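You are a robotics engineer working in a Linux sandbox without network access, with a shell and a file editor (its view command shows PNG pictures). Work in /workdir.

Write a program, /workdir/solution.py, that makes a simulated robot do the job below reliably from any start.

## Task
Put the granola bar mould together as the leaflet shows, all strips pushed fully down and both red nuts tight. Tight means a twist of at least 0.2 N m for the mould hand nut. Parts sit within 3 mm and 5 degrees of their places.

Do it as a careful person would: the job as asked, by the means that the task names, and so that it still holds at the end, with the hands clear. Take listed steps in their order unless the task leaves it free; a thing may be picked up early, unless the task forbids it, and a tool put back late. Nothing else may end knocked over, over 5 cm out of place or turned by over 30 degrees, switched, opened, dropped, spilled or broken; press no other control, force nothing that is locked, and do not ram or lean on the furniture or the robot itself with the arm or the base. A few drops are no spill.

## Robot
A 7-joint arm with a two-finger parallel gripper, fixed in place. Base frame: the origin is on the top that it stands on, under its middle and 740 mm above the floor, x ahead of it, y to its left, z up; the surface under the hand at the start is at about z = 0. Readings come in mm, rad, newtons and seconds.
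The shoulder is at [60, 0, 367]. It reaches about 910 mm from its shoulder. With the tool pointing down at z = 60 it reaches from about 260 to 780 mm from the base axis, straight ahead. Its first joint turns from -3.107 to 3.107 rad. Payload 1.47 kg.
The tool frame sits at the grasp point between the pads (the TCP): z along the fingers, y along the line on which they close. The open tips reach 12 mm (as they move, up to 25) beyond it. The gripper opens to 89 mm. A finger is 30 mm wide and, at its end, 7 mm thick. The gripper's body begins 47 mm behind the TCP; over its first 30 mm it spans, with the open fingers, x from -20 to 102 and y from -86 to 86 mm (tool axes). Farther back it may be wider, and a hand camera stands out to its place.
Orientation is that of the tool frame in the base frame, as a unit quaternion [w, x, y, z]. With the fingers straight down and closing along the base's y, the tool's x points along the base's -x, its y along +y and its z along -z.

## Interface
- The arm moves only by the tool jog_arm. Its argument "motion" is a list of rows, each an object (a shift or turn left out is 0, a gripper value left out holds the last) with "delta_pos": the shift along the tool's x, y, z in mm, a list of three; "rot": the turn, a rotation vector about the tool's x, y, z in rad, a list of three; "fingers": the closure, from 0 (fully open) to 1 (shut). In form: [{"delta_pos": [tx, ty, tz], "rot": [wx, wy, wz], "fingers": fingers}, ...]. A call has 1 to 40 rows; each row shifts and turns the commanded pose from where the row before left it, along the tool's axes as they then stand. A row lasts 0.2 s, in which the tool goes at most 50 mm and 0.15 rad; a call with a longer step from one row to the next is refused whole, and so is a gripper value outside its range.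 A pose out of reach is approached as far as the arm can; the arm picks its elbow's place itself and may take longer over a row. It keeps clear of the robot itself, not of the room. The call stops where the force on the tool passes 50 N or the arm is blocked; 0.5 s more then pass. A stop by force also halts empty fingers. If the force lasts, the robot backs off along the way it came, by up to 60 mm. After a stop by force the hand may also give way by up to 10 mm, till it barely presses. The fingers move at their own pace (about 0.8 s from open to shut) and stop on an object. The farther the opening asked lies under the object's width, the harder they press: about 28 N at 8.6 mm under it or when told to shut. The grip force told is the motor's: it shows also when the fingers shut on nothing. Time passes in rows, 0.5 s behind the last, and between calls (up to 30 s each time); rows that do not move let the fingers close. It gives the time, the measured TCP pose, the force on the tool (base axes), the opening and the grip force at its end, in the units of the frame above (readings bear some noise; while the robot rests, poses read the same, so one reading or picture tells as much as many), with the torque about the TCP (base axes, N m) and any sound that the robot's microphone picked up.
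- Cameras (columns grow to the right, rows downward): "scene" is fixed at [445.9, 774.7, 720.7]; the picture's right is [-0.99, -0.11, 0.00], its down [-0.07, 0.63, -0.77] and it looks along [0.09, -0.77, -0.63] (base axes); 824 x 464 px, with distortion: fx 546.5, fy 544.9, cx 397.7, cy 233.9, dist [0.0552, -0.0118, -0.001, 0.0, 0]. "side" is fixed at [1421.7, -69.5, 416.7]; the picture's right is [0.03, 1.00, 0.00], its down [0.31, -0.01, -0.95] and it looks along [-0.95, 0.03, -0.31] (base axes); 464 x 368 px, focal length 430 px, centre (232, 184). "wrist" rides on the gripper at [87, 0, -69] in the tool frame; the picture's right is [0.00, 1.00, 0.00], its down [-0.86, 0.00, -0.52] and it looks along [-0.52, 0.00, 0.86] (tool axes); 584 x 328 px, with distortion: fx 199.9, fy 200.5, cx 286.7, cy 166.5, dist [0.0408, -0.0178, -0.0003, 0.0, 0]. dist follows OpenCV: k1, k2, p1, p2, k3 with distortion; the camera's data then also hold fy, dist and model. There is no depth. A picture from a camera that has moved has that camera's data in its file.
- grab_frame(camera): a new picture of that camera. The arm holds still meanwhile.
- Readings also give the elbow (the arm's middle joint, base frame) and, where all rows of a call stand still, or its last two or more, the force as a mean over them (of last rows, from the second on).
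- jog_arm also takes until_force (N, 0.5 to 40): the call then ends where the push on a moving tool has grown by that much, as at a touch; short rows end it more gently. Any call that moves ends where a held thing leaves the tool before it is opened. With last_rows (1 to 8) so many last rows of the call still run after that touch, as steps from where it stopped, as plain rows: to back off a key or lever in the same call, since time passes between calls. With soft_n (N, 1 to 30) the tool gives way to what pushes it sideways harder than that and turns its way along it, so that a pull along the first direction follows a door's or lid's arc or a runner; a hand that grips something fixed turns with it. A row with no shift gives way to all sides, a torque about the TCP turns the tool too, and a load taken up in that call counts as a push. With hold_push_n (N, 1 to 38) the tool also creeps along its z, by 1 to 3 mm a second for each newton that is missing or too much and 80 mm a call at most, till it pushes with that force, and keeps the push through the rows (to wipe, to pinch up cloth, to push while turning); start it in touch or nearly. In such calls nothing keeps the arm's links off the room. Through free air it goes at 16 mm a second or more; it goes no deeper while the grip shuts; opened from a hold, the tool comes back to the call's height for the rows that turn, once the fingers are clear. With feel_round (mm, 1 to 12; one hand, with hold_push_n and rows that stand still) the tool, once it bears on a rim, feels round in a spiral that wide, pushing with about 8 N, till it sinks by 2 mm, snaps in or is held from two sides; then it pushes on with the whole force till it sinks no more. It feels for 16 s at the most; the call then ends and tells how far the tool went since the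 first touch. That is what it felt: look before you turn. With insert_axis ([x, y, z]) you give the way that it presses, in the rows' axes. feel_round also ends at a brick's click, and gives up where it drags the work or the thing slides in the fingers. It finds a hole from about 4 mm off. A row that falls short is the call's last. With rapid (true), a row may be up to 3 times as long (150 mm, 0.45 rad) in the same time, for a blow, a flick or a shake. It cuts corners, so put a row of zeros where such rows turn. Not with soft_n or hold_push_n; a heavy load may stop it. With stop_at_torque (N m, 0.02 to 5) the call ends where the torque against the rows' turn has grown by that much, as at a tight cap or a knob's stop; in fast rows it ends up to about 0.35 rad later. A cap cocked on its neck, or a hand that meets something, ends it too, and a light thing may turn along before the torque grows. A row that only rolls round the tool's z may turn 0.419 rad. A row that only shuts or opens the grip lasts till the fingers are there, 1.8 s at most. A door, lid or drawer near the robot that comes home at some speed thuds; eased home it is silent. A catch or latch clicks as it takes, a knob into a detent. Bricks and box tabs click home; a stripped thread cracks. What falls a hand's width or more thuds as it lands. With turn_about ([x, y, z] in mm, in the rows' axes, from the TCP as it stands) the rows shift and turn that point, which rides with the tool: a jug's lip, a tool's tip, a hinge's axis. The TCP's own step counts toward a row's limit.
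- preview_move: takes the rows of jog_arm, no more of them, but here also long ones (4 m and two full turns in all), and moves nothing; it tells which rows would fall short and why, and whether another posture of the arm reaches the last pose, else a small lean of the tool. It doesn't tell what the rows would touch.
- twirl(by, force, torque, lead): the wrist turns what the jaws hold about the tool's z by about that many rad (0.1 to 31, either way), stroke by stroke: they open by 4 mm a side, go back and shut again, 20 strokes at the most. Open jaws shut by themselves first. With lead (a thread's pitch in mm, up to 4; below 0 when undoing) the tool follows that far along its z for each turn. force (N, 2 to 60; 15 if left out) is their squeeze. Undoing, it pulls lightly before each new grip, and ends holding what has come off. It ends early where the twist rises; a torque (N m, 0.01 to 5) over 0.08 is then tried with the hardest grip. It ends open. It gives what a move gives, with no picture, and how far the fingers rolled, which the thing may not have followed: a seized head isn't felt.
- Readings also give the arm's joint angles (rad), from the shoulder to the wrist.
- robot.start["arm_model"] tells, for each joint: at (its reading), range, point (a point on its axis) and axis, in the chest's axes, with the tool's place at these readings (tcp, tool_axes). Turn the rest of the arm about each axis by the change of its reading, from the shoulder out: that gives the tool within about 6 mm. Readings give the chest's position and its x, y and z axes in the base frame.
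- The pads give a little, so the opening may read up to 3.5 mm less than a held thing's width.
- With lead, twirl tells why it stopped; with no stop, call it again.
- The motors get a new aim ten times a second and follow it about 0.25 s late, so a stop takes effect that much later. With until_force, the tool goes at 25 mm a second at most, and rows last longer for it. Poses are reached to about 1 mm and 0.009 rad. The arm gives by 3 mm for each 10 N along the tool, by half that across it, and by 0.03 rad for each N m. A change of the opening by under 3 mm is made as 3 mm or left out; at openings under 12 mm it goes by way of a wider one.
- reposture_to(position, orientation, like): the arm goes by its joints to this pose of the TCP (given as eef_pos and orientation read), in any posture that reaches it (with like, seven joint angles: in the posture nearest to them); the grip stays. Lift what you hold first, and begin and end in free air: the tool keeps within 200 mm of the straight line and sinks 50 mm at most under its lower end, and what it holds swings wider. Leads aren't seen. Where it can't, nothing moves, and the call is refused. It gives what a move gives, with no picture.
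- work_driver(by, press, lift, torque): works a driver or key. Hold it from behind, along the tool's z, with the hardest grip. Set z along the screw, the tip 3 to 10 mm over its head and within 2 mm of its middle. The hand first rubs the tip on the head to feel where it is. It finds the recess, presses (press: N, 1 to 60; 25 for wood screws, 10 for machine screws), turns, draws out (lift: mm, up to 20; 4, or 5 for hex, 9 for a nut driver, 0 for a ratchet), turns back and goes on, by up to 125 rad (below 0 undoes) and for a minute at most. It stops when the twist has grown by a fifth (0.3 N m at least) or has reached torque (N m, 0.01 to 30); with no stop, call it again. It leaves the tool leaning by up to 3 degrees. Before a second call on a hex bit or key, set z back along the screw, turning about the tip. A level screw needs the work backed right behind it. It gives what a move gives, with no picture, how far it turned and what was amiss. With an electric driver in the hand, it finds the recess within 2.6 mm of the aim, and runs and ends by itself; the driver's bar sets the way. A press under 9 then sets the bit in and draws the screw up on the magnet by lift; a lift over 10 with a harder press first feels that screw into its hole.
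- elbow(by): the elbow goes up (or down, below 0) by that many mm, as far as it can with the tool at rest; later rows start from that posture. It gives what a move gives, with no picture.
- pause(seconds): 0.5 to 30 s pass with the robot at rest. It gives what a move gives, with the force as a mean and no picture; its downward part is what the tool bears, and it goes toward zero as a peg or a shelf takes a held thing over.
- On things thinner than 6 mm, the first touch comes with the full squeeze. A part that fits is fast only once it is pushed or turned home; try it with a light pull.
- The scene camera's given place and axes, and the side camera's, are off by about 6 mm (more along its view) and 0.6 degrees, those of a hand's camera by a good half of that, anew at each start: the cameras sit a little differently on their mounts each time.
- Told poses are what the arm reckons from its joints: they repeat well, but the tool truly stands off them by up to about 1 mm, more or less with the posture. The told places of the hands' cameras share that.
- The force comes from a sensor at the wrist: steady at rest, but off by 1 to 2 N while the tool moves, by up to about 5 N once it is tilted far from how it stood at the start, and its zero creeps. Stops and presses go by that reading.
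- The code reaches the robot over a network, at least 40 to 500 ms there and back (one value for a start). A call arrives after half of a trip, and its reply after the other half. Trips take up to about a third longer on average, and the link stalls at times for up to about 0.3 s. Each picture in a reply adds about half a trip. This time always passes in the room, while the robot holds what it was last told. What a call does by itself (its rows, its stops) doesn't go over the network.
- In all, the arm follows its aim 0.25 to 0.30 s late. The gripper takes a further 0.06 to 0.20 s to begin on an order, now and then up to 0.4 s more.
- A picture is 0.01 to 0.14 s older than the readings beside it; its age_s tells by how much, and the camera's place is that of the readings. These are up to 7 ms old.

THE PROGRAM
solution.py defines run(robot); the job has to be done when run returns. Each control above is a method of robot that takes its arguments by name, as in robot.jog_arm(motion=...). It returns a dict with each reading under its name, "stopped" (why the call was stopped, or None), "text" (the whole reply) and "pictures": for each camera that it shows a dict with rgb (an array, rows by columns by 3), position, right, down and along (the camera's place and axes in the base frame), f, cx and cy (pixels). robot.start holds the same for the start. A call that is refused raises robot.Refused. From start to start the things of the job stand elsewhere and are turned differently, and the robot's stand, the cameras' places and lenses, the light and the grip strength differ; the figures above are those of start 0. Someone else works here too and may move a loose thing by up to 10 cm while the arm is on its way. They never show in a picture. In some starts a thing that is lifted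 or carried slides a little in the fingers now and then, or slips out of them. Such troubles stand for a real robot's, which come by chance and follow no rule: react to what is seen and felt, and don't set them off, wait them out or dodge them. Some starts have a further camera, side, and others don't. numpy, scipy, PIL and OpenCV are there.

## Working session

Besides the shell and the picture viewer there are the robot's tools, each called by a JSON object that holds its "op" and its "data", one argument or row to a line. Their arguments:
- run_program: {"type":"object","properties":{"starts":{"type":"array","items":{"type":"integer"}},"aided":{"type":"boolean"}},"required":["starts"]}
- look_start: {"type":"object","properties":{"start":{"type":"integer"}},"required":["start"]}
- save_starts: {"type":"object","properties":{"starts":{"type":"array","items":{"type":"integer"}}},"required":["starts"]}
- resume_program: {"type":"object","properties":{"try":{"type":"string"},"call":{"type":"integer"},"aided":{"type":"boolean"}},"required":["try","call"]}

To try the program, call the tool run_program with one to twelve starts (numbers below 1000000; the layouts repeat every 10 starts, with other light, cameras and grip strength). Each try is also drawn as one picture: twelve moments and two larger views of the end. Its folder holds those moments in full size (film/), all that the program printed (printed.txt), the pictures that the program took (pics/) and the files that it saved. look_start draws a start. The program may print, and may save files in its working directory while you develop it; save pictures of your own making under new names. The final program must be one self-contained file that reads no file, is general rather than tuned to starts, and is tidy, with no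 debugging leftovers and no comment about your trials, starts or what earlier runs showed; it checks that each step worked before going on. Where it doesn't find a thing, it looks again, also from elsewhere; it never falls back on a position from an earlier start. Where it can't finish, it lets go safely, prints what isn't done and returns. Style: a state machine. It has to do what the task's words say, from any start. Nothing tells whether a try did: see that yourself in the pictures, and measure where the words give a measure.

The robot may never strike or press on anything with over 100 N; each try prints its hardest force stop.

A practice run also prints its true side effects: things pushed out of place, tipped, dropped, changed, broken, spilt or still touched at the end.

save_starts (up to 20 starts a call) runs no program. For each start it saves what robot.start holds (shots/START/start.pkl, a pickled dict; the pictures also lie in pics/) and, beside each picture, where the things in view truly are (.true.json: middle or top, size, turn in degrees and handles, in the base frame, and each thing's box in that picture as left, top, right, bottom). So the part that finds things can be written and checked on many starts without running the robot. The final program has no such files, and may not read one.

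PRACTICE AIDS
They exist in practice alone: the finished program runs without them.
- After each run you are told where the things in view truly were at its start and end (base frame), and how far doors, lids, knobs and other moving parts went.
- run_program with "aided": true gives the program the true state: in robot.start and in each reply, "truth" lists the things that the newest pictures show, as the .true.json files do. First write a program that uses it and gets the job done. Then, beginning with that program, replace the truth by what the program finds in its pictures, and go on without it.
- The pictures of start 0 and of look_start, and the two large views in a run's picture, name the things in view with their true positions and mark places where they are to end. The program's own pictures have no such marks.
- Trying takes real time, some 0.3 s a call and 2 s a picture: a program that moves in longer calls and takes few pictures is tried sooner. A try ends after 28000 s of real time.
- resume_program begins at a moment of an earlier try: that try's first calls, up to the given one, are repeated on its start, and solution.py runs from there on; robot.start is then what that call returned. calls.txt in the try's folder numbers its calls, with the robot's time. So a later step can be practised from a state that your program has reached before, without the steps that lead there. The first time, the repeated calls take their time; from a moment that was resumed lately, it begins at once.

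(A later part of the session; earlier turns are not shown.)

```bash
cd /workdir; cat mk.sh; wc -l src/*.py; cat src/a_head.py src/d_arm.py
```

```text
#!/bin/bash
# mk.sh [dev [extra.py]]
cd /workdir; cat src/a_head.py src/b_vision.py src/c_parts.py src/d_arm.py src/e_job.py > solution.py
if [ "$1" = dev ]; then cat dev/wrap.py $2 >> solution.py; fi
python3 -c "import solution"
   79 src/a_head.py
  297 src/b_vision.py
   73 src/c_parts.py
  166 src/d_arm.py
  691 src/e_job.py
 1306 total
"""Puts the granola bar mould together: rails, end walls, dividers, plate, clamp bar, nuts.

Lengths are in mm and headings in degrees. A pose is [x, y, z, heading] of a level face's middle.
The slab's own axes are u (along its grooves) and v (across them).
"""
import itertools
import math
from dataclasses import dataclass
from enum import Enum, auto

import cv2
import numpy as np
from scipy.optimize import least_squares
from scipy.spatial.transform import Rotation


# ---------------------------------------------------------------- geometry

def vec(*values):
    return np.array(values, float)


UP = vec(0, 0, 1)
UPSIDE_DOWN = np.diag([1.0, -1.0, -1.0])


def turn(rotvec):
    return Rotation.from_rotvec(rotvec).as_matrix()


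def rotvec(matrix):
    return Rotation.from_matrix(matrix).as_rotvec()


def about_z(heading):
    return turn(UP * math.radians(heading))


def wrap(angle, period=360):
    return (angle + period / 2) % period - period / 2


def azimuth(point):
    return math.degrees(math.atan2(point[1], point[0]))


def apart(a, b):
    """Distance in the plane of the table."""
    return math.hypot(a[0] - b[0], a[1] - b[1])


def at_height(point, z):
    return vec(point[0], point[1], z)


def on(pose, u=0.0, v=0.0, w=0.0):
    """The base-frame place of a point given in a pose's own axes."""
    return pose[:3] + about_z(pose[3]) @ vec(u, v, w)


def tilted(heading, pitch, roll):
    """Axes whose x points along the heading and up by the pitch, rolled about that x."""
    return Rotation.from_euler('ZYX', [heading, -pitch, roll], degrees=True).as_matrix()


def hand_axes(heading, pitch=0.0, roll=0.0):
    """Fingers down, the camera's side towards the heading; pitch leans the tips that way."""
    return tilted(heading, pitch, roll) @ UPSIDE_DOWN


def to_polar(place, axes):
    """A hand pose as azimuth, distance, height, heading from the azimuth, pitch and roll."""
    heading, dip, roll = Rotation.from_matrix(axes @ UPSIDE_DOWN).as_euler('ZYX', degrees=True)
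    return vec(azimuth(place), math.hypot(*place[:2]), place[2], wrap(heading - azimuth(place)), -dip, roll)


def from_polar(bearing, distance, z, heading, pitch, roll):
    return about_z(bearing) @ vec(distance, 0, z), hand_axes(bearing + heading, pitch, roll)


# ---------------------------------------------------------------- arm

TIP = 25            # from the TCP to the ends of nearly shut fingers
FULL_OPENING = 88.8
TRAVEL = 180        # TCP height at which a held part clears the slab's posts
GIVE = 0.3          # mm by which the arm yields to each newton along the tool
SHOULDER = vec(60, 0, 367)


class Setback(Exception):
    """A step did not work."""


class Dropped(Exception):
    """The part has left the fingers."""


def lean_for(point):
    """The pitch that brings a far point within reach."""
    return float(np.clip((apart(point, SHOULDER) - 660) / 5, 0, 25))


def within_reach(place, axes):
    """The place, drawn in towards the base as far as the arm's length asks."""
    wrist = place - axes[:, 2] * 247
    excess = apart(wrist, SHOULDER) - 76 - math.sqrt(max(630 ** 2 - (wrist[2] - SHOULDER[2]) ** 2, 0))
    return place - about_z(azimuth(wrist - SHOULDER))[:, 0] * max(excess, 0)


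def outward(heading, point):
    """Of a heading and its reverse, the one that keeps the camera away from the robot."""
    return azimuth(point) + wrap(heading - azimuth(point), 180)


class Arm:
    """Moves to base-frame poses. The rows are relative, so it keeps track of the pose aimed at."""

    def __init__(self, robot):
        self.robot = robot
        self.held_width = None
        self.note(robot.start)
        self.rebase()

    def note(self, reply):
        w, x, y, z = reply['orientation']
        self.reply, self.stopped = reply, reply.get('stopped')
        self.place, self.axes = vec(*reply['eef_pos']), Rotation.from_quat([x, y, z, w]).as_matrix()
        self.width = reply['gripper_width']
        if self.held_width is not None and (self.width < self.held_width - 3 or 'left' in (self.stopped or '')):
            self.held_width = None
            self.rebase()
            raise Dropped()

    def rebase(self):
        self.aim, self.aim_axes = self.place.copy(), self.axes.copy()

    def command(self, name, **arguments):
        """A call after which the arm aims at where it stands."""
        self.note(getattr(self.robot, name)(**arguments))
        self.rebase()

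    def line(self, place, axes, step):
        shift, swing = place - self.aim, rotvec(self.aim_axes.T @ axes)
        count = max(1, math.ceil(max(np.linalg.norm(shift) / step, np.linalg.norm(swing) / 0.14)))
        return [(self.aim + shift * share, self.aim_axes @ turn(swing * share))
                for share in np.linspace(0, 1, count + 1)]

    def arc(self, place, axes):
        """A way round the base, on which the wrist does not wind up."""
        start, end = to_polar(self.aim, self.aim_axes), to_polar(place, axes)
        change = end - start
        length = math.hypot(math.radians(change[0]) * max(start[1], end[1]), *change[1:3])
        swing = abs(change[0] + change[3]) + np.abs(change[4:]).sum()
        count = max(1, math.ceil(max(length / 40, swing / 8)))
        return [from_polar(*pose) for pose in np.linspace(start, end, count + 1)]

    def follow(self, way, settle=0, **options):
        """Runs through a list of poses and tells whether it got to the end without a stop."""
        rows = [{'delta_pos': (axes.T @ (to - place)).tolist(), 'rot': rotvec(axes.T @ to_axes).tolist()}
                for (place, axes), (to, to_axes) in zip(way, way[1:])] + [{}] * settle
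        for first in range(0, len(rows), 40):
            self.note(self.robot.jog_arm(motion=rows[first:first + 40], **options))
            if self.stopped:
                self.rebase()
                return False
        # At rest in free air the reading tells more about the aim than the sum of many rows does.
        (place, axes), trust = way[-1], 0.0
        if settle and np.linalg.norm(self.reply['ft_force']) < 6:
            trust = min(0.7, 0.2 + np.linalg.norm(place - self.aim) / 400
                        + np.linalg.norm(rotvec(self.aim_axes.T @ axes)) / 3)
        self.aim = place + trust * (self.place - place)
        self.aim_axes = turn(trust * rotvec(self.axes @ axes.T)) @ axes
        return True

    def reach(self, way, settle):
        self.follow(way, settle)
        place, axes = way[-1]
        if np.linalg.norm(self.place - place) > 6 or np.linalg.norm(rotvec(self.axes.T @ axes)) > 0.06:
            self.rebase()
            raise Setback(f'the arm fell short of its aim ({self.stopped or "out of reach"})')

    def move(self, place, axes=None, step=40, settle=2):
        self.reach(self.line(place, self.aim_axes if axes is None else axes, step), settle)

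    def rise(self, by, step=12):
        self.move(self.aim + UP * by, step=step, settle=0)

    def descend(self, z, force, step=1.5):
        """Goes straight down and tells whether something was touched before the height z."""
        return not self.follow(self.line(at_height(self.aim, z), self.aim_axes, step), until_force=force)

    def push(self, force, seconds):
        """Presses down, giving way sideways so that chamfers can lead."""
        self.command('jog_arm', motion=[{}] * round(seconds * 5), hold_push_n=force, soft_n=1.5)
        self.aim[2] -= GIVE * self.reply['ft_force'][2]

    def roll(self, angle, step, lead=0.0, **options):
        """Turns about the tool's axis, following a thread's lead; tells whether that met a stop."""
        count, advance = max(1, math.ceil(abs(angle) / step)), lead * angle / math.tau
        row = {'rot': [0, 0, angle / count], 'delta_pos': [0, 0, advance / count]}
        self.note(self.robot.jog_arm(motion=[row] * count, **options))
        if self.stopped:
            self.rebase()
        else:
            self.aim = self.aim + self.aim_axes[:, 2] * advance
            self.aim_axes = self.aim_axes @ turn(UP * angle)
        return bool(self.stopped)

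    def fingers(self, opening, then=()):
        self.held_width = None
        self.note(self.robot.jog_arm(motion=[{'fingers': float(np.clip(1 - opening / FULL_OPENING, 0, 1))}, *then]))

    def loosen(self, opening, rows):
        """Opens the fingers, and shuts them again after so many rows."""
        self.fingers(opening, then=[{}] * rows + [{'fingers': 1.0}])

    def reposture(self, place, axes):
        """Goes to a pose by the joints, ending with the elbow up."""
        x, y, z, w = Rotation.from_matrix(axes).as_quat()
        like = [math.radians(azimuth(place)), 0.1, 0, 1.9, 0, 1.1,
                math.radians(wrap(azimuth(place) - azimuth(axes[:, 0])))]
        self.command('reposture_to', position=place.tolist(), orientation=[w, x, y, z], like=like)

    def lift_clear(self, z=TRAVEL):
        if self.aim[2] < z - 5:
            self.move(within_reach(at_height(self.aim, z), self.aim_axes), step=30, settle=0)

    def elbow_is_up(self):
        sideways = about_z(azimuth(self.place - SHOULDER))[:, 1]
        return abs((vec(*self.reply['elbow']) - SHOULDER) @ sideways) < 100

    def travel(self, place, axes):
        """Goes up, across and down to a pose, with the elbow up and so clear of the room."""
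        self.lift_clear()
        above = within_reach(at_height(place, max(place[2], TRAVEL)), axes)
        try:
            self.reach(self.arc(above, axes), settle=2)
            arrived = self.elbow_is_up()
        except Setback:
            arrived = False
        if not arrived:
            self.lift_clear(TRAVEL + 100)
            self.reposture(within_reach(at_height(above, self.aim[2]), axes), axes)
        if np.linalg.norm(self.aim - place) > 2:
            self.move(place, axes)
```

```bash
cd /workdir; cat src/e_job.py
```

```text
# ---------------------------------------------------------------- the job

SWEEP = ((0, 500), (35, 400), (-22, 700), (5, 700), (55, 480))   # azimuth, distance
LOOKOUT = 340
LYING = 14          # usual height of a fallen part
CLEAR_BEHIND = 110  # how far from the slab's middle the hand may go towards the leaflet
FLIP_HEIGHT = 275
FLIP_ROLL = 117     # degrees from straight down
STROKE = 3.2        # rad
FIRM_TWIST = 0.4    # N m; the pads slip on the nut at little more than this
LEAST_TWIST = 0.28  # N m
MAX_SETBACKS = 12   # for one part


class State(Enum):
    SURVEY = auto()
    CALIBRATE = auto()
    SEEK = auto()
    AIM = auto()
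    GRASP = auto()
    CARRY = auto()
    SEAT = auto()
    SCREW = auto()
    CHECK = auto()
    RETIGHTEN = auto()
    INSPECT = auto()
    RETRIEVE = auto()
    LAY_FLAT = auto()
    FLIP = auto()
    STAND = auto()
    STUDY_NUT = auto()
    TIP_NUT = auto()
    PUT_BACK = auto()
    FINISH = auto()
    DONE = auto()


@dataclass
class Hold:
    """Where a part and the hand were when the fingers shut."""
    part_pose: np.ndarray
    place: np.ndarray
    axes: np.ndarray

    def hand_for(self, pose):
        """The hand pose that brings the part to a pose, or to that pose's reverse."""
        heading = azimuth(self.axes[:, 0])
        swing = about_z(outward(heading + pose[3] - self.part_pose[3], pose) - heading)
        return pose[:3] + swing @ (self.place - self.part_pose[:3]), swing @ self.axes


class Assembly:
    def __init__(self, robot):
        self.robot, self.arm = robot, Arm(robot)
        self.eye = None     # the camera's place in the tool's axes
        self.mount = np.zeros(6)
        self.table = 0.0
        self.slab = None
        self.overviews = []
        self.todo, self.placed = list(JOBS), []
        self.last_seen = {}
        self.target = self.lying = self.hold = None
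        self.doubt = 0.0    # in the target's height
        self.jaw_offset = 0.0
        self.setbacks = 0
        self.upset = set()  # kinds of part that may no longer stand as they were stored
        self.tight = False

    def run(self):
        state = State.SURVEY
        while state is not State.DONE:
            try:
                state = getattr(self, state.name.lower())()
            except Dropped:
                state = self.after_drop(state)
            except (Setback, self.robot.Refused) as why:
                state = self.after_setback(state, why)

    @property
    def job(self):
        return self.todo[0]

    @property
    def grip(self):
        grips = self.job.part.grips
        return grips[self.setbacks % len(grips)]

    # ---- troubles

    def after_drop(self, state):
        print(f'{self.job.part.name}: slipped out of the fingers in {state.name}')
        self.upset.add(self.job.part)
        self.last_seen[self.job.part] = self.arm.place.copy()
        self.setbacks += 1
        return State.SEEK if self.setbacks < MAX_SETBACKS else State.FINISH

    def after_setback(self, state, why):
        print(f'{state.name}: {why}')
        self.setbacks += 1
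        if state is State.FINISH:
            return State.DONE
        if self.arm.held_width is not None and state is not State.PUT_BACK:
            if state is not State.SEAT or self.setbacks >= MAX_SETBACKS:
                return State.PUT_BACK
            if self.setbacks % 2:
                return State.CARRY
            # A strip that has fallen may stand upside down.
            return State.LAY_FLAT if self.job.part in self.upset.intersection(STRIPS) else State.PUT_BACK
        if self.setbacks >= MAX_SETBACKS:
            return State.FINISH
        if state in (State.SURVEY, State.CALIBRATE):
            return State.SURVEY
        if not self.todo:
            return State.RETIGHTEN
        if self.setbacks > 1 or state in (State.SCREW, State.CHECK):
            self.upset.add(self.job.part)
        if state in (State.AIM, State.GRASP, State.RETRIEVE) and self.job.part in STRIPS:
            return State.INSPECT
        return State.SEEK

    # ---- looking

    def seat_pose(self, job, du=0.0, dv=0.0):
        return vec(*on(self.slab, job.u + du, job.v + dv, job.part.seated - SLAB_TOP),
                   self.slab[3] + 90 * job.part.crosswise)

    def look(self, screens=()):
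        view = View(self.robot.grab_frame(camera='wrist')['pictures']['wrist'], self.mount, screens)
        self.eye = (view.place - self.arm.place) @ self.arm.axes
        return view

    def look_from(self, place, axes, screens=()):
        self.arm.travel(within_reach(place, axes), axes)
        return self.look(screens)

    def overview(self, point, twist=0):
        """A picture from high up, with the point near its middle."""
        self.arm.lift_clear(LOOKOUT - 60)
        distance = float(np.clip(math.hypot(*point[:2]) - 50, 340, 680))
        place = about_z(azimuth(point)) @ vec(distance, 0, LOOKOUT)
        return self.look_from(place, hand_axes(azimuth(point) + twist, 20))

    def sweep(self):
        for heading, distance in SWEEP:
            yield self.overview(about_z(heading) @ vec(distance, 0, 0))

    def set_slab(self, pose):
        """Of the two headings that fit the slab, keeps the one whose v points towards the robot."""
        self.slab = vec(*pose[:2], self.table + SLAB_TOP, outward(pose[3] - 90, pose) + 90)

    def screens(self):
        """Boxes round the parts in the mould, a little larger than they are."""
        return [(self.seat_pose(job) + vec(0, 0, 1, 0), job.part.face.length + 5, job.part.face.width + 5,
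                 30 if job.part.seated < 55 else 10) for job in self.placed]

    def watch_slab(self):
        """Measures the slab's pose anew, and finds it again if it has been moved."""
        for _ in range(3):
            place = at_height(on(self.slab, 0, 12), TRAVEL + 10)
            view = self.look_from(place, hand_axes(self.slab[3] - 90), self.screens())
            match = fit([view], SLAB, self.slab, slack=0.3)
            shift = apart(match.pose, self.slab)
            if match.support[0] > 0.45 and match.support[2:4].max() > 0.5 and shift < 4:
                self.set_slab(match.pose if shift > 1 else (match.pose + self.slab) / 2)
                return
            for twist in (None, 0, 50):
                view = view if twist is None else self.overview(self.slab, twist)
                found = [fit([view], SLAB, pose, slack=0.3)
                         for pose, _ in view.search(SLAB, self.slab[2], self.slab, 160, count=3, least=0.3)]
                found = [match for match in found if np.sort(match.support)[1] > 0.4]
                if found:
                    self.set_slab(found[0].pose)
                    break
        raise Setback('the slab is not clearly in view')

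    def is_placed(self, part, view, pose):
        """Whether a sighting is in line with a part of that kind that is already in the mould."""
        for job in self.placed:
            seat = self.seat_pose(job)
            seen = pose[:3] + (view.place - pose[:3]) * (seat[2] - 6 - pose[2]) / (view.place[2] - pose[2])
            along, across, _ = np.abs((seen - seat[:3]) @ about_z(seat[3]))
            parallel = part.face.disc or abs(wrap(pose[3] - seat[3], 180)) < 10
            if job.part is part and parallel and along < part.face.length / 2 + 5 and across < 16:
                return True
        return False

    def standing(self, part, view):
        """Poses of the loose parts of a kind that stand upright, each with the doubt in its height."""
        heights, doubt = [part.stored], 1.5
        if part in self.upset and part not in STRIPS:
            heights, doubt = [] if part is NUT else [part.stored, part.seated, part.seated + 25], 8
        found = [match for z in heights
                 for match in sightings(view, part.face, self.table + z, view.place, 350, doubt)
                 if not self.is_placed(part, view, match.pose)]
        return [(match.pose, doubt) for match in sorted(found, key=lambda match: -match.score)]

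    def fallen(self, part, view, centre, radius):
        """Patches of the loose strips or nuts, however they lie."""
        if part in (PLATE, BAR):
            return []
        found = patches(view, part.face.colour, part.size, self.table + LYING, centre, radius)
        if part is RAIL:        # the slab's marble and the steel bar are just as pale
            bar = self.last_seen.get(BAR, self.slab)
            found = [patch for patch in found if apart(patch.pose, self.slab) > 85 and apart(patch.pose, bar) > 85]
        found = [patch for patch in found if not self.is_placed(part, view, patch.pose)]
        return sorted(found, key=lambda patch: apart(patch.pose, self.slab) > 190)

    def patch_from(self, camera, axes, rise):
        """The target's patch, if it shows, with the camera over a point and as low as is safe."""
        part, pose = self.job.part, self.target
        z = rise + (160 if apart(pose, self.slab) < 220 else 120)
        view = self.look_from(at_height(camera - axes @ self.eye, z), axes)
        found = self.fallen(part, view, pose, part.face.length / 2 + 80)
        found = [patch for patch in found if apart(patch.pose, pose) < 50]
        return min(found, key=lambda patch: apart(patch.pose, pose), default=None)

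    def take_aim(self, pose, doubt=1.5):
        self.target = self.last_seen[self.job.part] = pose
        self.doubt = doubt

    # ---- states

    def survey(self):
        """Looks over the table for the slab and for a first place of each kind of part."""
        arm = self.arm
        arm.lift_clear(LOOKOUT + 40)
        arm.fingers(FULL_OPENING)
        arm.reposture(vec(SWEEP[0][1], 0, LOOKOUT), hand_axes(0))
        parts, slabs, best = {job.part for job in self.todo}, [], {}
        self.overviews = []
        for view in self.sweep():
            self.overviews.append(view)
            slabs += sightings(view, BARE_SLAB, self.table + SLAB_TOP, view.place, 400, slack=5, least=0.35)
            for part in parts:
                for match in sightings(view, part.face, self.table + part.stored, view.place, 400, slack=5):
                    if part not in best or match.score > best[part].score:
                        best[part] = match
            if slabs and len(best) == len(parts) and len(self.overviews) >= 3:
                break
        if not slabs:
            raise Setback('the slab is not in view')
        self.set_slab(max(slabs, key=lambda match: match.score).pose)
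        self.last_seen = {part: match.pose for part, match in best.items()}
        return State.CALIBRATE

    def calibrate(self):
        """Feels the slab's height, then finds its pose and the camera's true mount together."""
        arm = self.arm
        across, radial = self.slab[3] - 90, azimuth(self.slab)
        arm.travel(at_height(on(self.slab, 0, -26), TRAVEL), hand_axes(across))
        top = self.feel_top(self.slab[2], margin=30)
        if top is None or abs(top - SLAB_TOP) > 15:
            raise Setback('the slab is not where it was seen')
        self.table = top - SLAB_TOP
        arm.lift_clear()
        arm.fingers(FULL_OPENING)
        along = outward(self.slab[3], self.slab)
        views = [self.look_from(at_height(on(self.slab, u, v), z), hand_axes(heading, pitch))
                 for u, v, z, heading, pitch in (
                     (0, 12, 180, across, 0), (150, -30, 250, across, 10), (60, -30, 230, radial + 85, 0),
                     (-150, -30, 250, across, 10), (-60, -30, 230, radial - 95, 0), (-25, 0, 180, along, 0))]
        found = sightings(views[0], BARE_SLAB, top, self.slab, 130, slack=5, least=0.35)
        if not found:
            raise Setback('the slab is not in view')
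        match = fit(views, BARE_SLAB, vec(*found[0].pose[:2], top, found[0].pose[3]), slack=0.1,
                    reaches=(8, 6, 4, 3, 2), calibrate=True)
        views += self.overviews if apart(match.pose, self.slab) < 15 else []
        views[0].mount = match.mount
        match = fit(views, BARE_SLAB, match.pose, slack=0.1, reaches=(2.5, 2, 1.5, 1.5), calibrate=True)
        if match.support[4:10].mean() < 0.5:
            raise Setback('the pictures of the slab do not agree')
        self.mount = match.mount
        self.set_slab(match.pose)
        self.setbacks = 0
        return State.SEEK

    def seek(self):
        """Finds a loose part: round its last place, then over the whole table."""
        part = self.job.part
        self.arm.lift_clear()
        self.arm.fingers(FULL_OPENING)
        if part is PLATE:       # once held, it hides the slab
            self.watch_slab()
        hint = self.last_seen.get(part)
        nearby = (self.overview(hint, twist) for twist in (0, 60, -60) if hint is not None)
        for view in itertools.chain(nearby, self.sweep()):
            standing = self.standing(part, view)
            if not standing:
                self.upset.add(part)
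            fallen = self.fallen(part, view, view.place, 420) if part in self.upset else []
            in_the_way = [patch for patch in fallen if all(apart(patch.pose, pose) > 15 for pose, _ in standing)
                          and (self.setbacks < 4 or apart(patch.pose, self.slab) < 190)]
            if standing and not in_the_way:
                self.take_aim(*standing[0])
                return State.AIM
            if fallen:
                self.take_aim((in_the_way or fallen)[0].pose)
                return State.STUDY_NUT if part is NUT else State.INSPECT
        self.setbacks += 2
        raise Setback(f'no loose {part.name} is in view')

    def grasp_axes(self, part, pose):
        """A round part is taken another way round at each try, and sideways on near the robot."""
        swings = (0, -45, 85, 45) if math.hypot(*pose[:2]) > 400 else (-85, 85, -60, 60)
        heading = azimuth(pose) + swings[self.setbacks % 4] if part.face.disc else outward(pose[3], pose)
        return hand_axes(heading, lean_for(pose[:3] + about_z(heading)[:, 0] * self.grip))

    def aim(self):
        """Measures the part from close by, with the camera over its outer end."""
        part, pose = self.job.part, self.target
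        axes = self.grasp_axes(part, pose)
        end = pose[:3] + about_z(azimuth(axes[:, 0]))[:, 0] * (part.face.length / 2 - 5)
        place = end - axes @ self.eye
        place[2] = TRAVEL if apart(pose, self.slab) < 200 else pose[2] + 80 + part.face.length / 10
        view = self.look_from(place, axes)
        found = sightings(view, part.face, pose[2], pose, 24, self.doubt)
        found = [match for match in found if match.support[2:].max() > 0.6]
        if not found:
            raise Setback(f'the {part.name} is no longer where it was seen')
        self.target = min(found, key=lambda match: apart(match.pose, pose)).pose
        return State.GRASP

    def grasp(self):
        arm, part, pose = self.arm, self.job.part, self.target.copy()
        if abs(pose[2] - self.table - part.stored) < 2.5:
            pose[2] = self.table + part.stored
< truncated lines 328-377 >
        home = level - part.entry
        for du, dv in ((0, 0), (1.5, 1.5), (-1.5, -1.5), (1.5, -1.5), (-1.5, 1.5)):
            arm.move(at_height(arm.aim, level + 4), step=8, settle=0)
            place, axes = self.hold.hand_for(self.seat_pose(job, du, dv))
            arm.move(at_height(place, level + 4), axes)
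            arm.descend(home - 4, force=5)
            if arm.place[2] > home + 1.5:
                arm.push(10, seconds=4)
            if arm.place[2] < home + (6 if part is NUT else 1.5):
                break
        else:
            arm.rise(level + 5 - arm.place[2], step=4)
            raise Setback(f'the {part.name} does not go into its seat')
        if part is NUT:
            return State.SCREW
        arm.fingers(part.thickness + 14)
        return State.CHECK

    def grip_nut(self, stud):
        """Takes a new grip on the nut with the wrist wound back, and gives the twist's zero."""
        arm, heading = self.arm, azimuth(stud) + 92
        arm.fingers(NUT.thickness + 11)
        arm.roll(-math.radians(wrap(heading - azimuth(arm.aim_axes[:, 0]) - 90) + 90), step=0.4)
        arm.move(at_height(stud, self.table + BAR.seated + 4 + TIP), hand_axes(heading), step=12)
        zero = arm.reply['torque'][2]
        arm.fingers(0)
        if abs(arm.width - NUT.thickness) > 3:
            arm.fingers(NUT.thickness + 14)
            raise Setback('the nut is not on its stud')
        return zero

    def tighten(self, stud):
        """Turns the nut in small steps, after which the hand does not spring back and undo it."""
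        arm, zero, twist = self.arm, self.grip_nut(stud), 0.0
        for _ in range(20):
            arm.roll(0.06, step=0.06)
            twist = max(twist, arm.reply['torque'][2] - zero)
            if twist > FIRM_TWIST:
                break
        arm.fingers(NUT.thickness + 14)
        print(f'nut turned with {twist:.2f} N m')
        return twist > LEAST_TWIST

    def run_down(self, stud):
        for _ in range(20):
            self.grip_nut(stud)
            stopped = self.arm.roll(STROKE, step=0.3, lead=THREAD_PITCH, stop_at_torque=0.25)
            if stopped and self.tighten(stud):
                return
        self.arm.fingers(NUT.thickness + 14)
        raise Setback('the nut does not come tight')

    def screw(self):
        self.run_down(self.seat_pose(self.job))
        return State.CHECK

    def retighten(self):
        """Goes over the first nut again, now that the second has drawn the bar down."""
        self.watch_slab()
        stud = self.seat_pose(self.placed[-2])
        self.arm.travel(at_height(stud, TRAVEL), hand_axes(azimuth(stud)))
        if not self.tighten(stud):
            self.run_down(stud)
        self.tight = True
        return State.FINISH

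    def feel_top(self, expected, margin=10):
        """Presses with shut fingers on what is under the hand and gives its height."""
        arm = self.arm
        arm.move(at_height(arm.aim, expected + TIP + margin), step=25)
        arm.fingers(0)
        return arm.place[2] - TIP if arm.descend(expected + TIP - margin / 2 - 3, force=8, step=1) else None

    def check(self):
        """Presses the part down and feels that it lies at its proper height."""
        arm, job, part = self.arm, self.job, self.job.part
        seat = self.seat_pose(job)
        heading = outward(seat[3], seat)
        expected = self.table + (NUT_TIGHT if part is NUT else part.seated + part.crown)
        spot = seat[:3] + about_z(heading)[:, 0] * min(part.grips[0], 0)
        arm.move(at_height(arm.aim, expected + TIP + 25), step=15, settle=0)
        arm.move(at_height(spot, arm.aim[2]), hand_axes(heading), settle=0)
        top = self.feel_top(expected, margin=14)
        if top is not None and top > expected + 2:
            arm.push(18, seconds=3)
            top = arm.place[2] - TIP
        arm.rise(10)
        if top is None or abs(top - expected) > 2.2:
            self.last_seen[part] = seat
            raise Setback(f'the {part.name} does not lie at its proper height')
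        print(f'{part.name} is in place')
        self.placed.append(self.todo.pop(0))
        self.setbacks = 0
        return State.SEEK if self.todo else State.RETIGHTEN

    def bench(self, height):
        """A point over the bare table by the slab's free long side."""
        return on(self.slab, 0, -SLAB.width / 2 - 40, height - SLAB_TOP)

    def on_bench(self, point):
        return apart(point, self.bench(0)) < 80

    def inspect(self):
        """Finds how a strip lies, from its outlines in several pictures; shadows may spoil some."""
        part, pose = self.job.part, self.target
        self.arm.lift_clear()
        self.arm.fingers(FULL_OPENING)
        if apart(pose, self.slab) < 220:
            self.watch_slab()
        heading, behind = outward(pose[3], pose), about_z(self.slab[3])[:, 1]
        outlines = []
        for shift, rise in ((0, 0), (50, 0), (-50, 0), (-85, 50), (85, 50), (0, 50), (120, 100), (-120, 100)):
            camera = pose[:3] + about_z(heading) @ vec(15, shift, 0)
            camera -= behind * max((camera - self.slab[:3]) @ behind - CLEAR_BEHIND, 0)
            patch = self.patch_from(camera, hand_axes(heading, 20), rise + 15 * (self.setbacks % 3))
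            outlines += [patch] if patch else []
            if len(outlines) == 4:
                break
        if len(outlines) < 3:
            raise Setback(f'the {part.name} is no longer where it was seen')
        middle, heading, pitch, roll, miss = fit_box(part.size, outlines, heading)
        if miss > 2:
            raise Setback(f'the pictures of the {part.name} do not agree')
        self.upset.add(part)
        self.lying = middle, tilted(heading, pitch, roll)
        self.take_aim(vec(*middle + UP * part.size[1] / 2, heading))
        return State.AIM if abs(roll) > 80 and abs(pitch) < 3 and self.setbacks < 4 else State.RETRIEVE

    def straddle(self, middle, lie):
        """Lowers the open fingers round a fallen strip, feeling along it for a place with room."""
        arm, part, side = self.arm, self.job.part, about_z(self.target[3])[:, 1]
        section = corners(part.size * vec(0, 1, 1), vec(0, 0, 0), lie)
        top, end = section[:, 2].max(), part.size[0] / 2 - 4
        centre = 0 if self.on_bench(middle) else (0, -12, 12)[self.setbacks % 3]
        middle[2] = max(middle[2], self.table + top)
        arm.fingers(np.ptp(section @ side) + 12)
        for along, across in ((centre, 0), (centre, 4), (centre, -4), (-end, 0), (end, 0)):
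            tips = middle + lie[:, 0] * along + side * across + UP * top
            axes = hand_axes(self.target[3], lean_for(tips))
            level = tips + UP * 15 * abs(axes[2, 0]) - axes[:, 2] * TIP
            arm.move(at_height(level, arm.aim[2]), axes, settle=0)
            arm.move(level + UP * 40, axes)
            if arm.descend(level[2] - min(2 * top + 3, 16), force=4) or arm.reply['ft_force'][2] > 2:
                arm.rebase()
                arm.rise(1.5)
            if arm.place[2] < level[2] - 2:
                return along
            arm.rise(level[2] + 40 - arm.aim[2])
        raise Setback(f'the fingers find no room beside the {part.name}')

    def retrieve(self):
        """Takes a fallen strip, whether the fingers catch it by its edges or by its faces."""
        arm, part, (middle, lie) = self.arm, self.job.part, self.lying
        along = self.straddle(middle, lie)
        start, opening, unloaded = arm.aim.copy(), arm.width, arm.reply['ft_force'][2]
        for higher in (4, 8, 12):
            arm.fingers(0)
            arm.move(arm.aim + UP * 7, step=3)
            if arm.reply['ft_force'][2] > unloaded - 2:
                break
            arm.move(arm.aim - UP * 7, step=3)      # the pads have caught the tray as well
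            arm.fingers(opening)
            arm.move(start + UP * higher)
        if not part.thickness - 2 < arm.width < part.size[1] + 2.5:
            arm.fingers(opening)
            raise Setback(f'the fingers did not shut on the {part.name}')
        self.hold, arm.held_width = Hold(self.target, start, arm.axes.copy()), arm.width
        arm.rise(15)
        by_the_tips = start[2] < self.table + TIP + 3 and arm.width > part.size[1] - 2
        return State.FLIP if self.on_bench(middle) and by_the_tips and along == 0 else State.LAY_FLAT

    def lay_flat(self):
        """Lets the strip sink flat on the table, from where the very tips can take it by its edges."""
        arm, part, hold = self.arm, self.job.part, self.hold
        heading = outward(self.slab[3], self.slab)
        axes, spot = turn(about_z(self.slab[3])[:, 0] * math.radians(25)) @ hand_axes(heading), self.bench(0)
        tips = hold.place + hold.axes[:, 2] * TIP
        along = (tips - hold.part_pose[:3]) @ about_z(azimuth(hold.axes[:, 0]))[:, 0]
        arm.travel(spot + axes[:, 0] * along - axes[:, 2] * TIP + UP * 50, axes)
        arm.descend(spot[2] + TIP - 5, force=4, step=2)
        arm.rise(4)
        arm.fingers(part.size[1] + 8)
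        arm.rise(30, step=6)
        self.take_aim(vec(*spot + UP * LYING, heading))
        self.setbacks += 1
        return State.INSPECT if self.setbacks < MAX_SETBACKS else State.FINISH

    def slotted_side(self, part):
        """The sign of the tool's y towards the slots of a strip that is held flat."""
        arm, view, dips = self.arm, self.look(), []
        for side in (1, -1):
            line = np.array([(x, side * (part.size[1] / 2 - 7), TIP + 1 - part.thickness) for x in range(-8, 66)])
            level = view.sample(view.project(arm.place + line @ arm.axes.T)[None])[0] @ vec(*part.face.colour.weights)
            dips.append((np.minimum(level[:-14], level[14:]) - level[7:-7]).max())
        print('  dips', dips)
        return 1 if dips[0] > dips[1] else -1

    def flip(self):
        """Stands the strip on the lower pad with the fingers pointing up, where it tips onto its face."""
        arm, part = self.arm, self.job.part
        place = at_height(self.slab[:3] + about_z(outward(self.slab[3], self.slab))[:, 0] * 170, FLIP_HEIGHT)
        heading = azimuth(place) + 45
        spin = math.pi if (self.slotted_side(part) > 0) == part.crosswise else 0.0    # foot downwards
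        arm.lift_clear(FLIP_HEIGHT)
        arm.travel(place, hand_axes(heading))
        try:
            arm.reach(arm.arc(place, hand_axes(heading, 0, -FLIP_ROLL)), settle=0)
            arm.roll(-spin, step=0.2)
            for wait in (0, 1, 3):
                if arm.width > part.thickness + 2:
                    arm.loosen(part.size[1] + 6, wait)
            arm.held_width = max(arm.width, part.thickness + 1)
            arm.roll(spin, step=0.2)
        finally:
            arm.reach(arm.arc(place, hand_axes(heading)), settle=0)
        return State.STAND if arm.width < part.thickness + 2 else State.LAY_FLAT

    def stand(self):
        """Lets the strip, now held by its faces, slide down between the pads onto its foot."""
        arm, part = self.arm, self.job.part
        arm.travel(self.bench(TIP + 45), hand_axes(outward(self.slab[3], self.slab)))
        if not arm.descend(self.table + TIP - 4, force=4):
            raise Setback(f'the {part.name} found nothing to stand on')
        arm.rise(1.5)
        for opening in (part.thickness + 8, 0, part.thickness + 14):
            arm.fingers(opening)
        self.take_aim(vec(*self.bench(part.size[1]), self.slab[3]))
        arm.rise(45, step=5)
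        arm.lift_clear()
        arm.fingers(FULL_OPENING)
        return State.AIM

    def straddle_nut(self, heading, pitch):
        """Lowers the open fingers round the nut till they touch what it lies on."""
        arm, axes = self.arm, hand_axes(heading, pitch)
        place = self.target[:3] - axes @ vec(-3, 0, TIP - 6)
        arm.fingers(NUT.thickness + 16)
        arm.travel(at_height(place, TRAVEL if apart(place, self.slab) < 200 else 100), axes)
        if not arm.descend(self.table + TIP - 4, force=4, step=2):
            raise Setback('the fingers found nothing under the nut')
        arm.rise(1.5)

    def study_nut(self):
        """Sees whether a fallen nut lies on its side; if not, feels whether its knob is on top."""
        arm = self.arm
        arm.lift_clear()
        arm.fingers(FULL_OPENING)
        for rise in (50, 15 * (self.setbacks % 3)):
            patch = self.patch_from(self.target[:3], self.grasp_axes(NUT, self.target), rise)
            if not patch:
                raise Setback('the nut is no longer where it was seen')
            self.take_aim(patch.pose)
        squatness, self.target[3] = patch.squatness()
        print('  squat', squatness, self.target)
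        if squatness > 1.18:
            return State.TIP_NUT
        self.target[3] = azimuth(self.grasp_axes(NUT, self.target)[:, 0])
        self.straddle_nut(self.target[3], 0)
        top = arm.aim[2] - TIP - 1.5 + NUT.size[1]
        arm.rise(13)
        arm.fingers(0)
        width = arm.width
        arm.fingers(NUT.thickness + 16)
        arm.rise(25)
        if width < 10:
            raise Setback('the fingers did not shut on the nut')
        if width < NUT.thickness - 3:
            return State.TIP_NUT
        self.target[2] = top
        return State.GRASP

    def tip_nut(self):
        """Turns the nut's far end up by nearly a quarter turn, and sets it down where it once stood."""
        arm, spot = self.arm, self.hold.part_pose
        self.straddle_nut(self.target[3], -20)
        arm.fingers(0)
        if abs(arm.width - NUT.thickness) > 3:
            arm.fingers(NUT.thickness + 16)
            raise Setback('the fingers did not shut on the nut')
        arm.held_width = arm.width
        arm.rise(22)
        axes = hand_axes(azimuth(spot) + math.copysign(90, wrap(azimuth(spot) - azimuth(self.slab))), 55)
        arm.travel(at_height(spot, spot[2] + 20) - axes @ vec(-3, 0, TIP - 6), axes)
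        arm.descend(self.table, force=3)
        arm.rise(1)
        arm.fingers(NUT.thickness + 10)
        arm.rise(40, step=8)
        self.take_aim(spot.copy())
        return State.STUDY_NUT

    def put_back(self):
        """Sets the held part down where it was taken from."""
        arm, hold = self.arm, self.hold
        try:
            arm.travel(hold.place + UP * 70, hold.axes)
            arm.descend(hold.place[2] - 4, force=5)
        finally:
            arm.fingers(arm.width + 14)
        return State.SEEK if self.setbacks < MAX_SETBACKS else State.FINISH

    def finish(self):
        if self.todo:
            print('not done:', ', '.join(job.part.name for job in self.todo))
        elif not self.tight:
            print('not done: the last check that both nuts are tight')
        else:
            print('the mould is put together')
        self.arm.fingers(max(self.arm.width + 10, 20))
        self.arm.lift_clear(LOOKOUT - 60)
        return State.DONE


def run(robot):
    Assembly(robot).run()
```

```bash
cd /workdir; sed -n 322,382p src/e_job.py; cat src/c_parts.py
```

```text
        return State.GRASP

    def grasp(self):
        arm, part, pose = self.arm, self.job.part, self.target.copy()
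        if abs(pose[2] - self.table - part.stored) < 2.5:
            pose[2] = self.table + part.stored
        axes = self.grasp_axes(part, pose)
        tips = pose[:3] + about_z(azimuth(axes[:, 0]))[:, 0] * self.grip
        tips[2] += 15 * abs(axes[2, 0]) - part.depth
        place, opening = tips - axes[:, 2] * TIP, part.thickness + 16
        arm.fingers(opening)
        arm.move(at_height(place, arm.aim[2]), axes, settle=0)
        arm.move(place + UP * (part.depth + part.crown + 35), axes)
        if arm.descend(place[2], force=7, step=3):
            if arm.place[2] > place[2] + part.depth + part.crown - 6:
                raise Setback(f'the fingers met something over the {part.name}')
            arm.rise(2)
        for _ in range(3):
            arm.fingers(0)
            if arm.width < part.thickness + 3:
                break
            arm.fingers(opening)    # something else is between the pads as well
            arm.rise(2.5)
        held = fit([self.look()], part.face, pose, slack=1, reaches=(5, 3, 2))
        if abs(arm.width - part.thickness) > 3 or not (part.face.disc or held.support[:2].mean() > 0.25):
            arm.fingers(opening)
            raise Setback(f'the fingers did not shut on the {part.name}')
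        # The pads have centred and turned the part; along them it is where it was measured.
        side, heading = arm.axes[:, 1], azimuth(arm.axes[:, 0])
        if part in STRIPS:
            self.jaw_offset += (np.clip((held.pose[:3] - arm.place) @ side, -1.5, 1.5) - self.jaw_offset) / 2
        pose[:3] += side * (self.jaw_offset - (pose[:3] - arm.place) @ side)
        pose[3] = held.pose[3] if part is PLATE and abs(wrap(held.pose[3] - heading, 180)) < 3 else heading
        self.hold = Hold(pose, arm.place.copy(), arm.axes.copy())
        arm.held_width = arm.width
        arm.rise(22)
        if math.hypot(*pose[:2]) < 300:     # it may reach under the edge of the robot's stand
            arm.move(arm.aim + about_z(azimuth(pose))[:, 0] * 70, step=20, settle=0)
        return State.CARRY

    def carry(self):
        if self.job.part is not PLATE:
            self.watch_slab()
        return State.SEAT

    def seat(self):
        """Rests the part beside its seat, which levels it and tells its height, then lowers it in."""
        arm, job, part = self.arm, self.job, self.job.part
        place, axes = self.hold.hand_for(self.seat_pose(job, *job.rest))
        level = place[2] + part.entry
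        arm.travel(at_height(place, max(TRAVEL, level + 45)), axes)
        if not (arm.descend(level + 20, force=8, step=4.5) or arm.descend(level - 8, force=8)):
            raise Setback(f'the {part.name} found no rest beside its seat')
        if arm.place[2] > level + part.depth + part.crown:
            raise Setback(f'something is in the way of the {part.name}')
        level = arm.place[2]
        home = level - part.entry
        for du, dv in ((0, 0), (1.5, 1.5), (-1.5, -1.5), (1.5, -1.5), (-1.5, 1.5)):
            arm.move(at_height(arm.aim, level + 4), step=8, settle=0)
            place, axes = self.hold.hand_for(self.seat_pose(job, du, dv))
            arm.move(at_height(place, level + 4), axes)

# ---------------------------------------------------------------- the mould and its parts

SLAB_TOP = 22
TRAY_FLOOR = 4
GROOVES = (52, 0, -52)
WALL_SLOTS = (83.5, -83.5)
DIVIDER_SLOTS = (49.2, 16.4, -16.4, -49.2)
STUDS = (109, -109)
THREAD_PITCH = 1.25


def hollow(length, width, u=0.0, v=0.0):
    return rectangle(length, width, u, v, sign=-1)


SLAB = Face(MARBLE, 250, 150)
BARE_SLAB = Face(MARBLE, 250, 150, marks=[edge for v in GROOVES for edge in hollow(196, 6, v=v)[:2]],
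                 details=[edge for v in GROOVES for edge in hollow(196, 6, v=v)[2:]])
RAIL_SLOTS = [(u, 9) for u in WALL_SLOTS] + [(u, 6) for u in DIVIDER_SLOTS]


@dataclass(frozen=True)
class Part:
    name: str
    face: Face          # the upper face that it is found by
    stored: float       # height of that face as the part stands on its tray
    seated: float       # and in the mould
    entry: float        # how far it sinks into the mould once it lines up
    thickness: float    # between the pads
    grips: tuple        # places to take it by, try after try, from its middle towards the camera
    depth: float        # of the finger tips under the face
    crosswise: bool = False
    crown: float = 0.0  # height of a handle over the face

    @property
    def size(self):
        """Length, height and thickness of a strip or a nut."""
        return vec(self.face.length, self.stored - TRAY_FLOOR, self.thickness)


RAIL = Part('long rail', Face(WHITE, 194, 5, marks=[e for u, w in RAIL_SLOTS for e in hollow(w, 5, u)[2:]]),
            stored=40, seated=52, entry=6, thickness=5, grips=(0, 0, 45), depth=24)
# Cross strips are gripped where the fingers pass between two rails, and above the tray's pegs.
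WALL = Part('end wall', Face(GREEN, 132, 8),
            stored=34, seated=52, entry=30, thickness=8, grips=(-25, -25, 25), depth=18, crosswise=True)
DIVIDER = Part('divider', Face(YELLOW, 132, 5),
               stored=34, seated=52, entry=30, thickness=5, grips=(-25, -25, 25), depth=18, crosswise=True)
PLATE = Part('pressing plate', Face(WOOD, 180, 120),
             stored=19, seated=60, entry=7, thickness=21, grips=(0,), depth=-2.5, crown=18)
BAR = Part('clamp bar', Face(STEEL, 242, 26, marks=[e for u in STUDS for e in hollow(9, 9, u)]),
           stored=24, seated=87, entry=27, thickness=26, grips=(28, 0, -28), depth=15)
NUT = Part('nut', Face(RED, 26, 26, disc=True),
           stored=24, seated=114, entry=12, thickness=26, grips=(0,), depth=16, crosswise=True)
NUT_TIGHT = 107
STRIPS = (RAIL, WALL, DIVIDER)


@dataclass(frozen=True)
class Job:
    """A part, its seat on the slab, and a shift from the seat at which the part finds a level rest."""
    part: Part
    u: float
    v: float
    rest: tuple


JOBS = ([Job(RAIL, 0, v, (0, -14 if v > 0 else 14)) for v in GROOVES]
        + [Job(WALL, u, 0, (-math.copysign(16, u), -10)) for u in WALL_SLOTS]
        + [Job(DIVIDER, u, 0, (12, -10)) for u in DIVIDER_SLOTS]
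        + [Job(PLATE, 0, 0, (0, 14)), Job(BAR, 0, 0, (0, 9))]
        + [Job(NUT, u, 0, (9, 0)) for u in STUDS])
```

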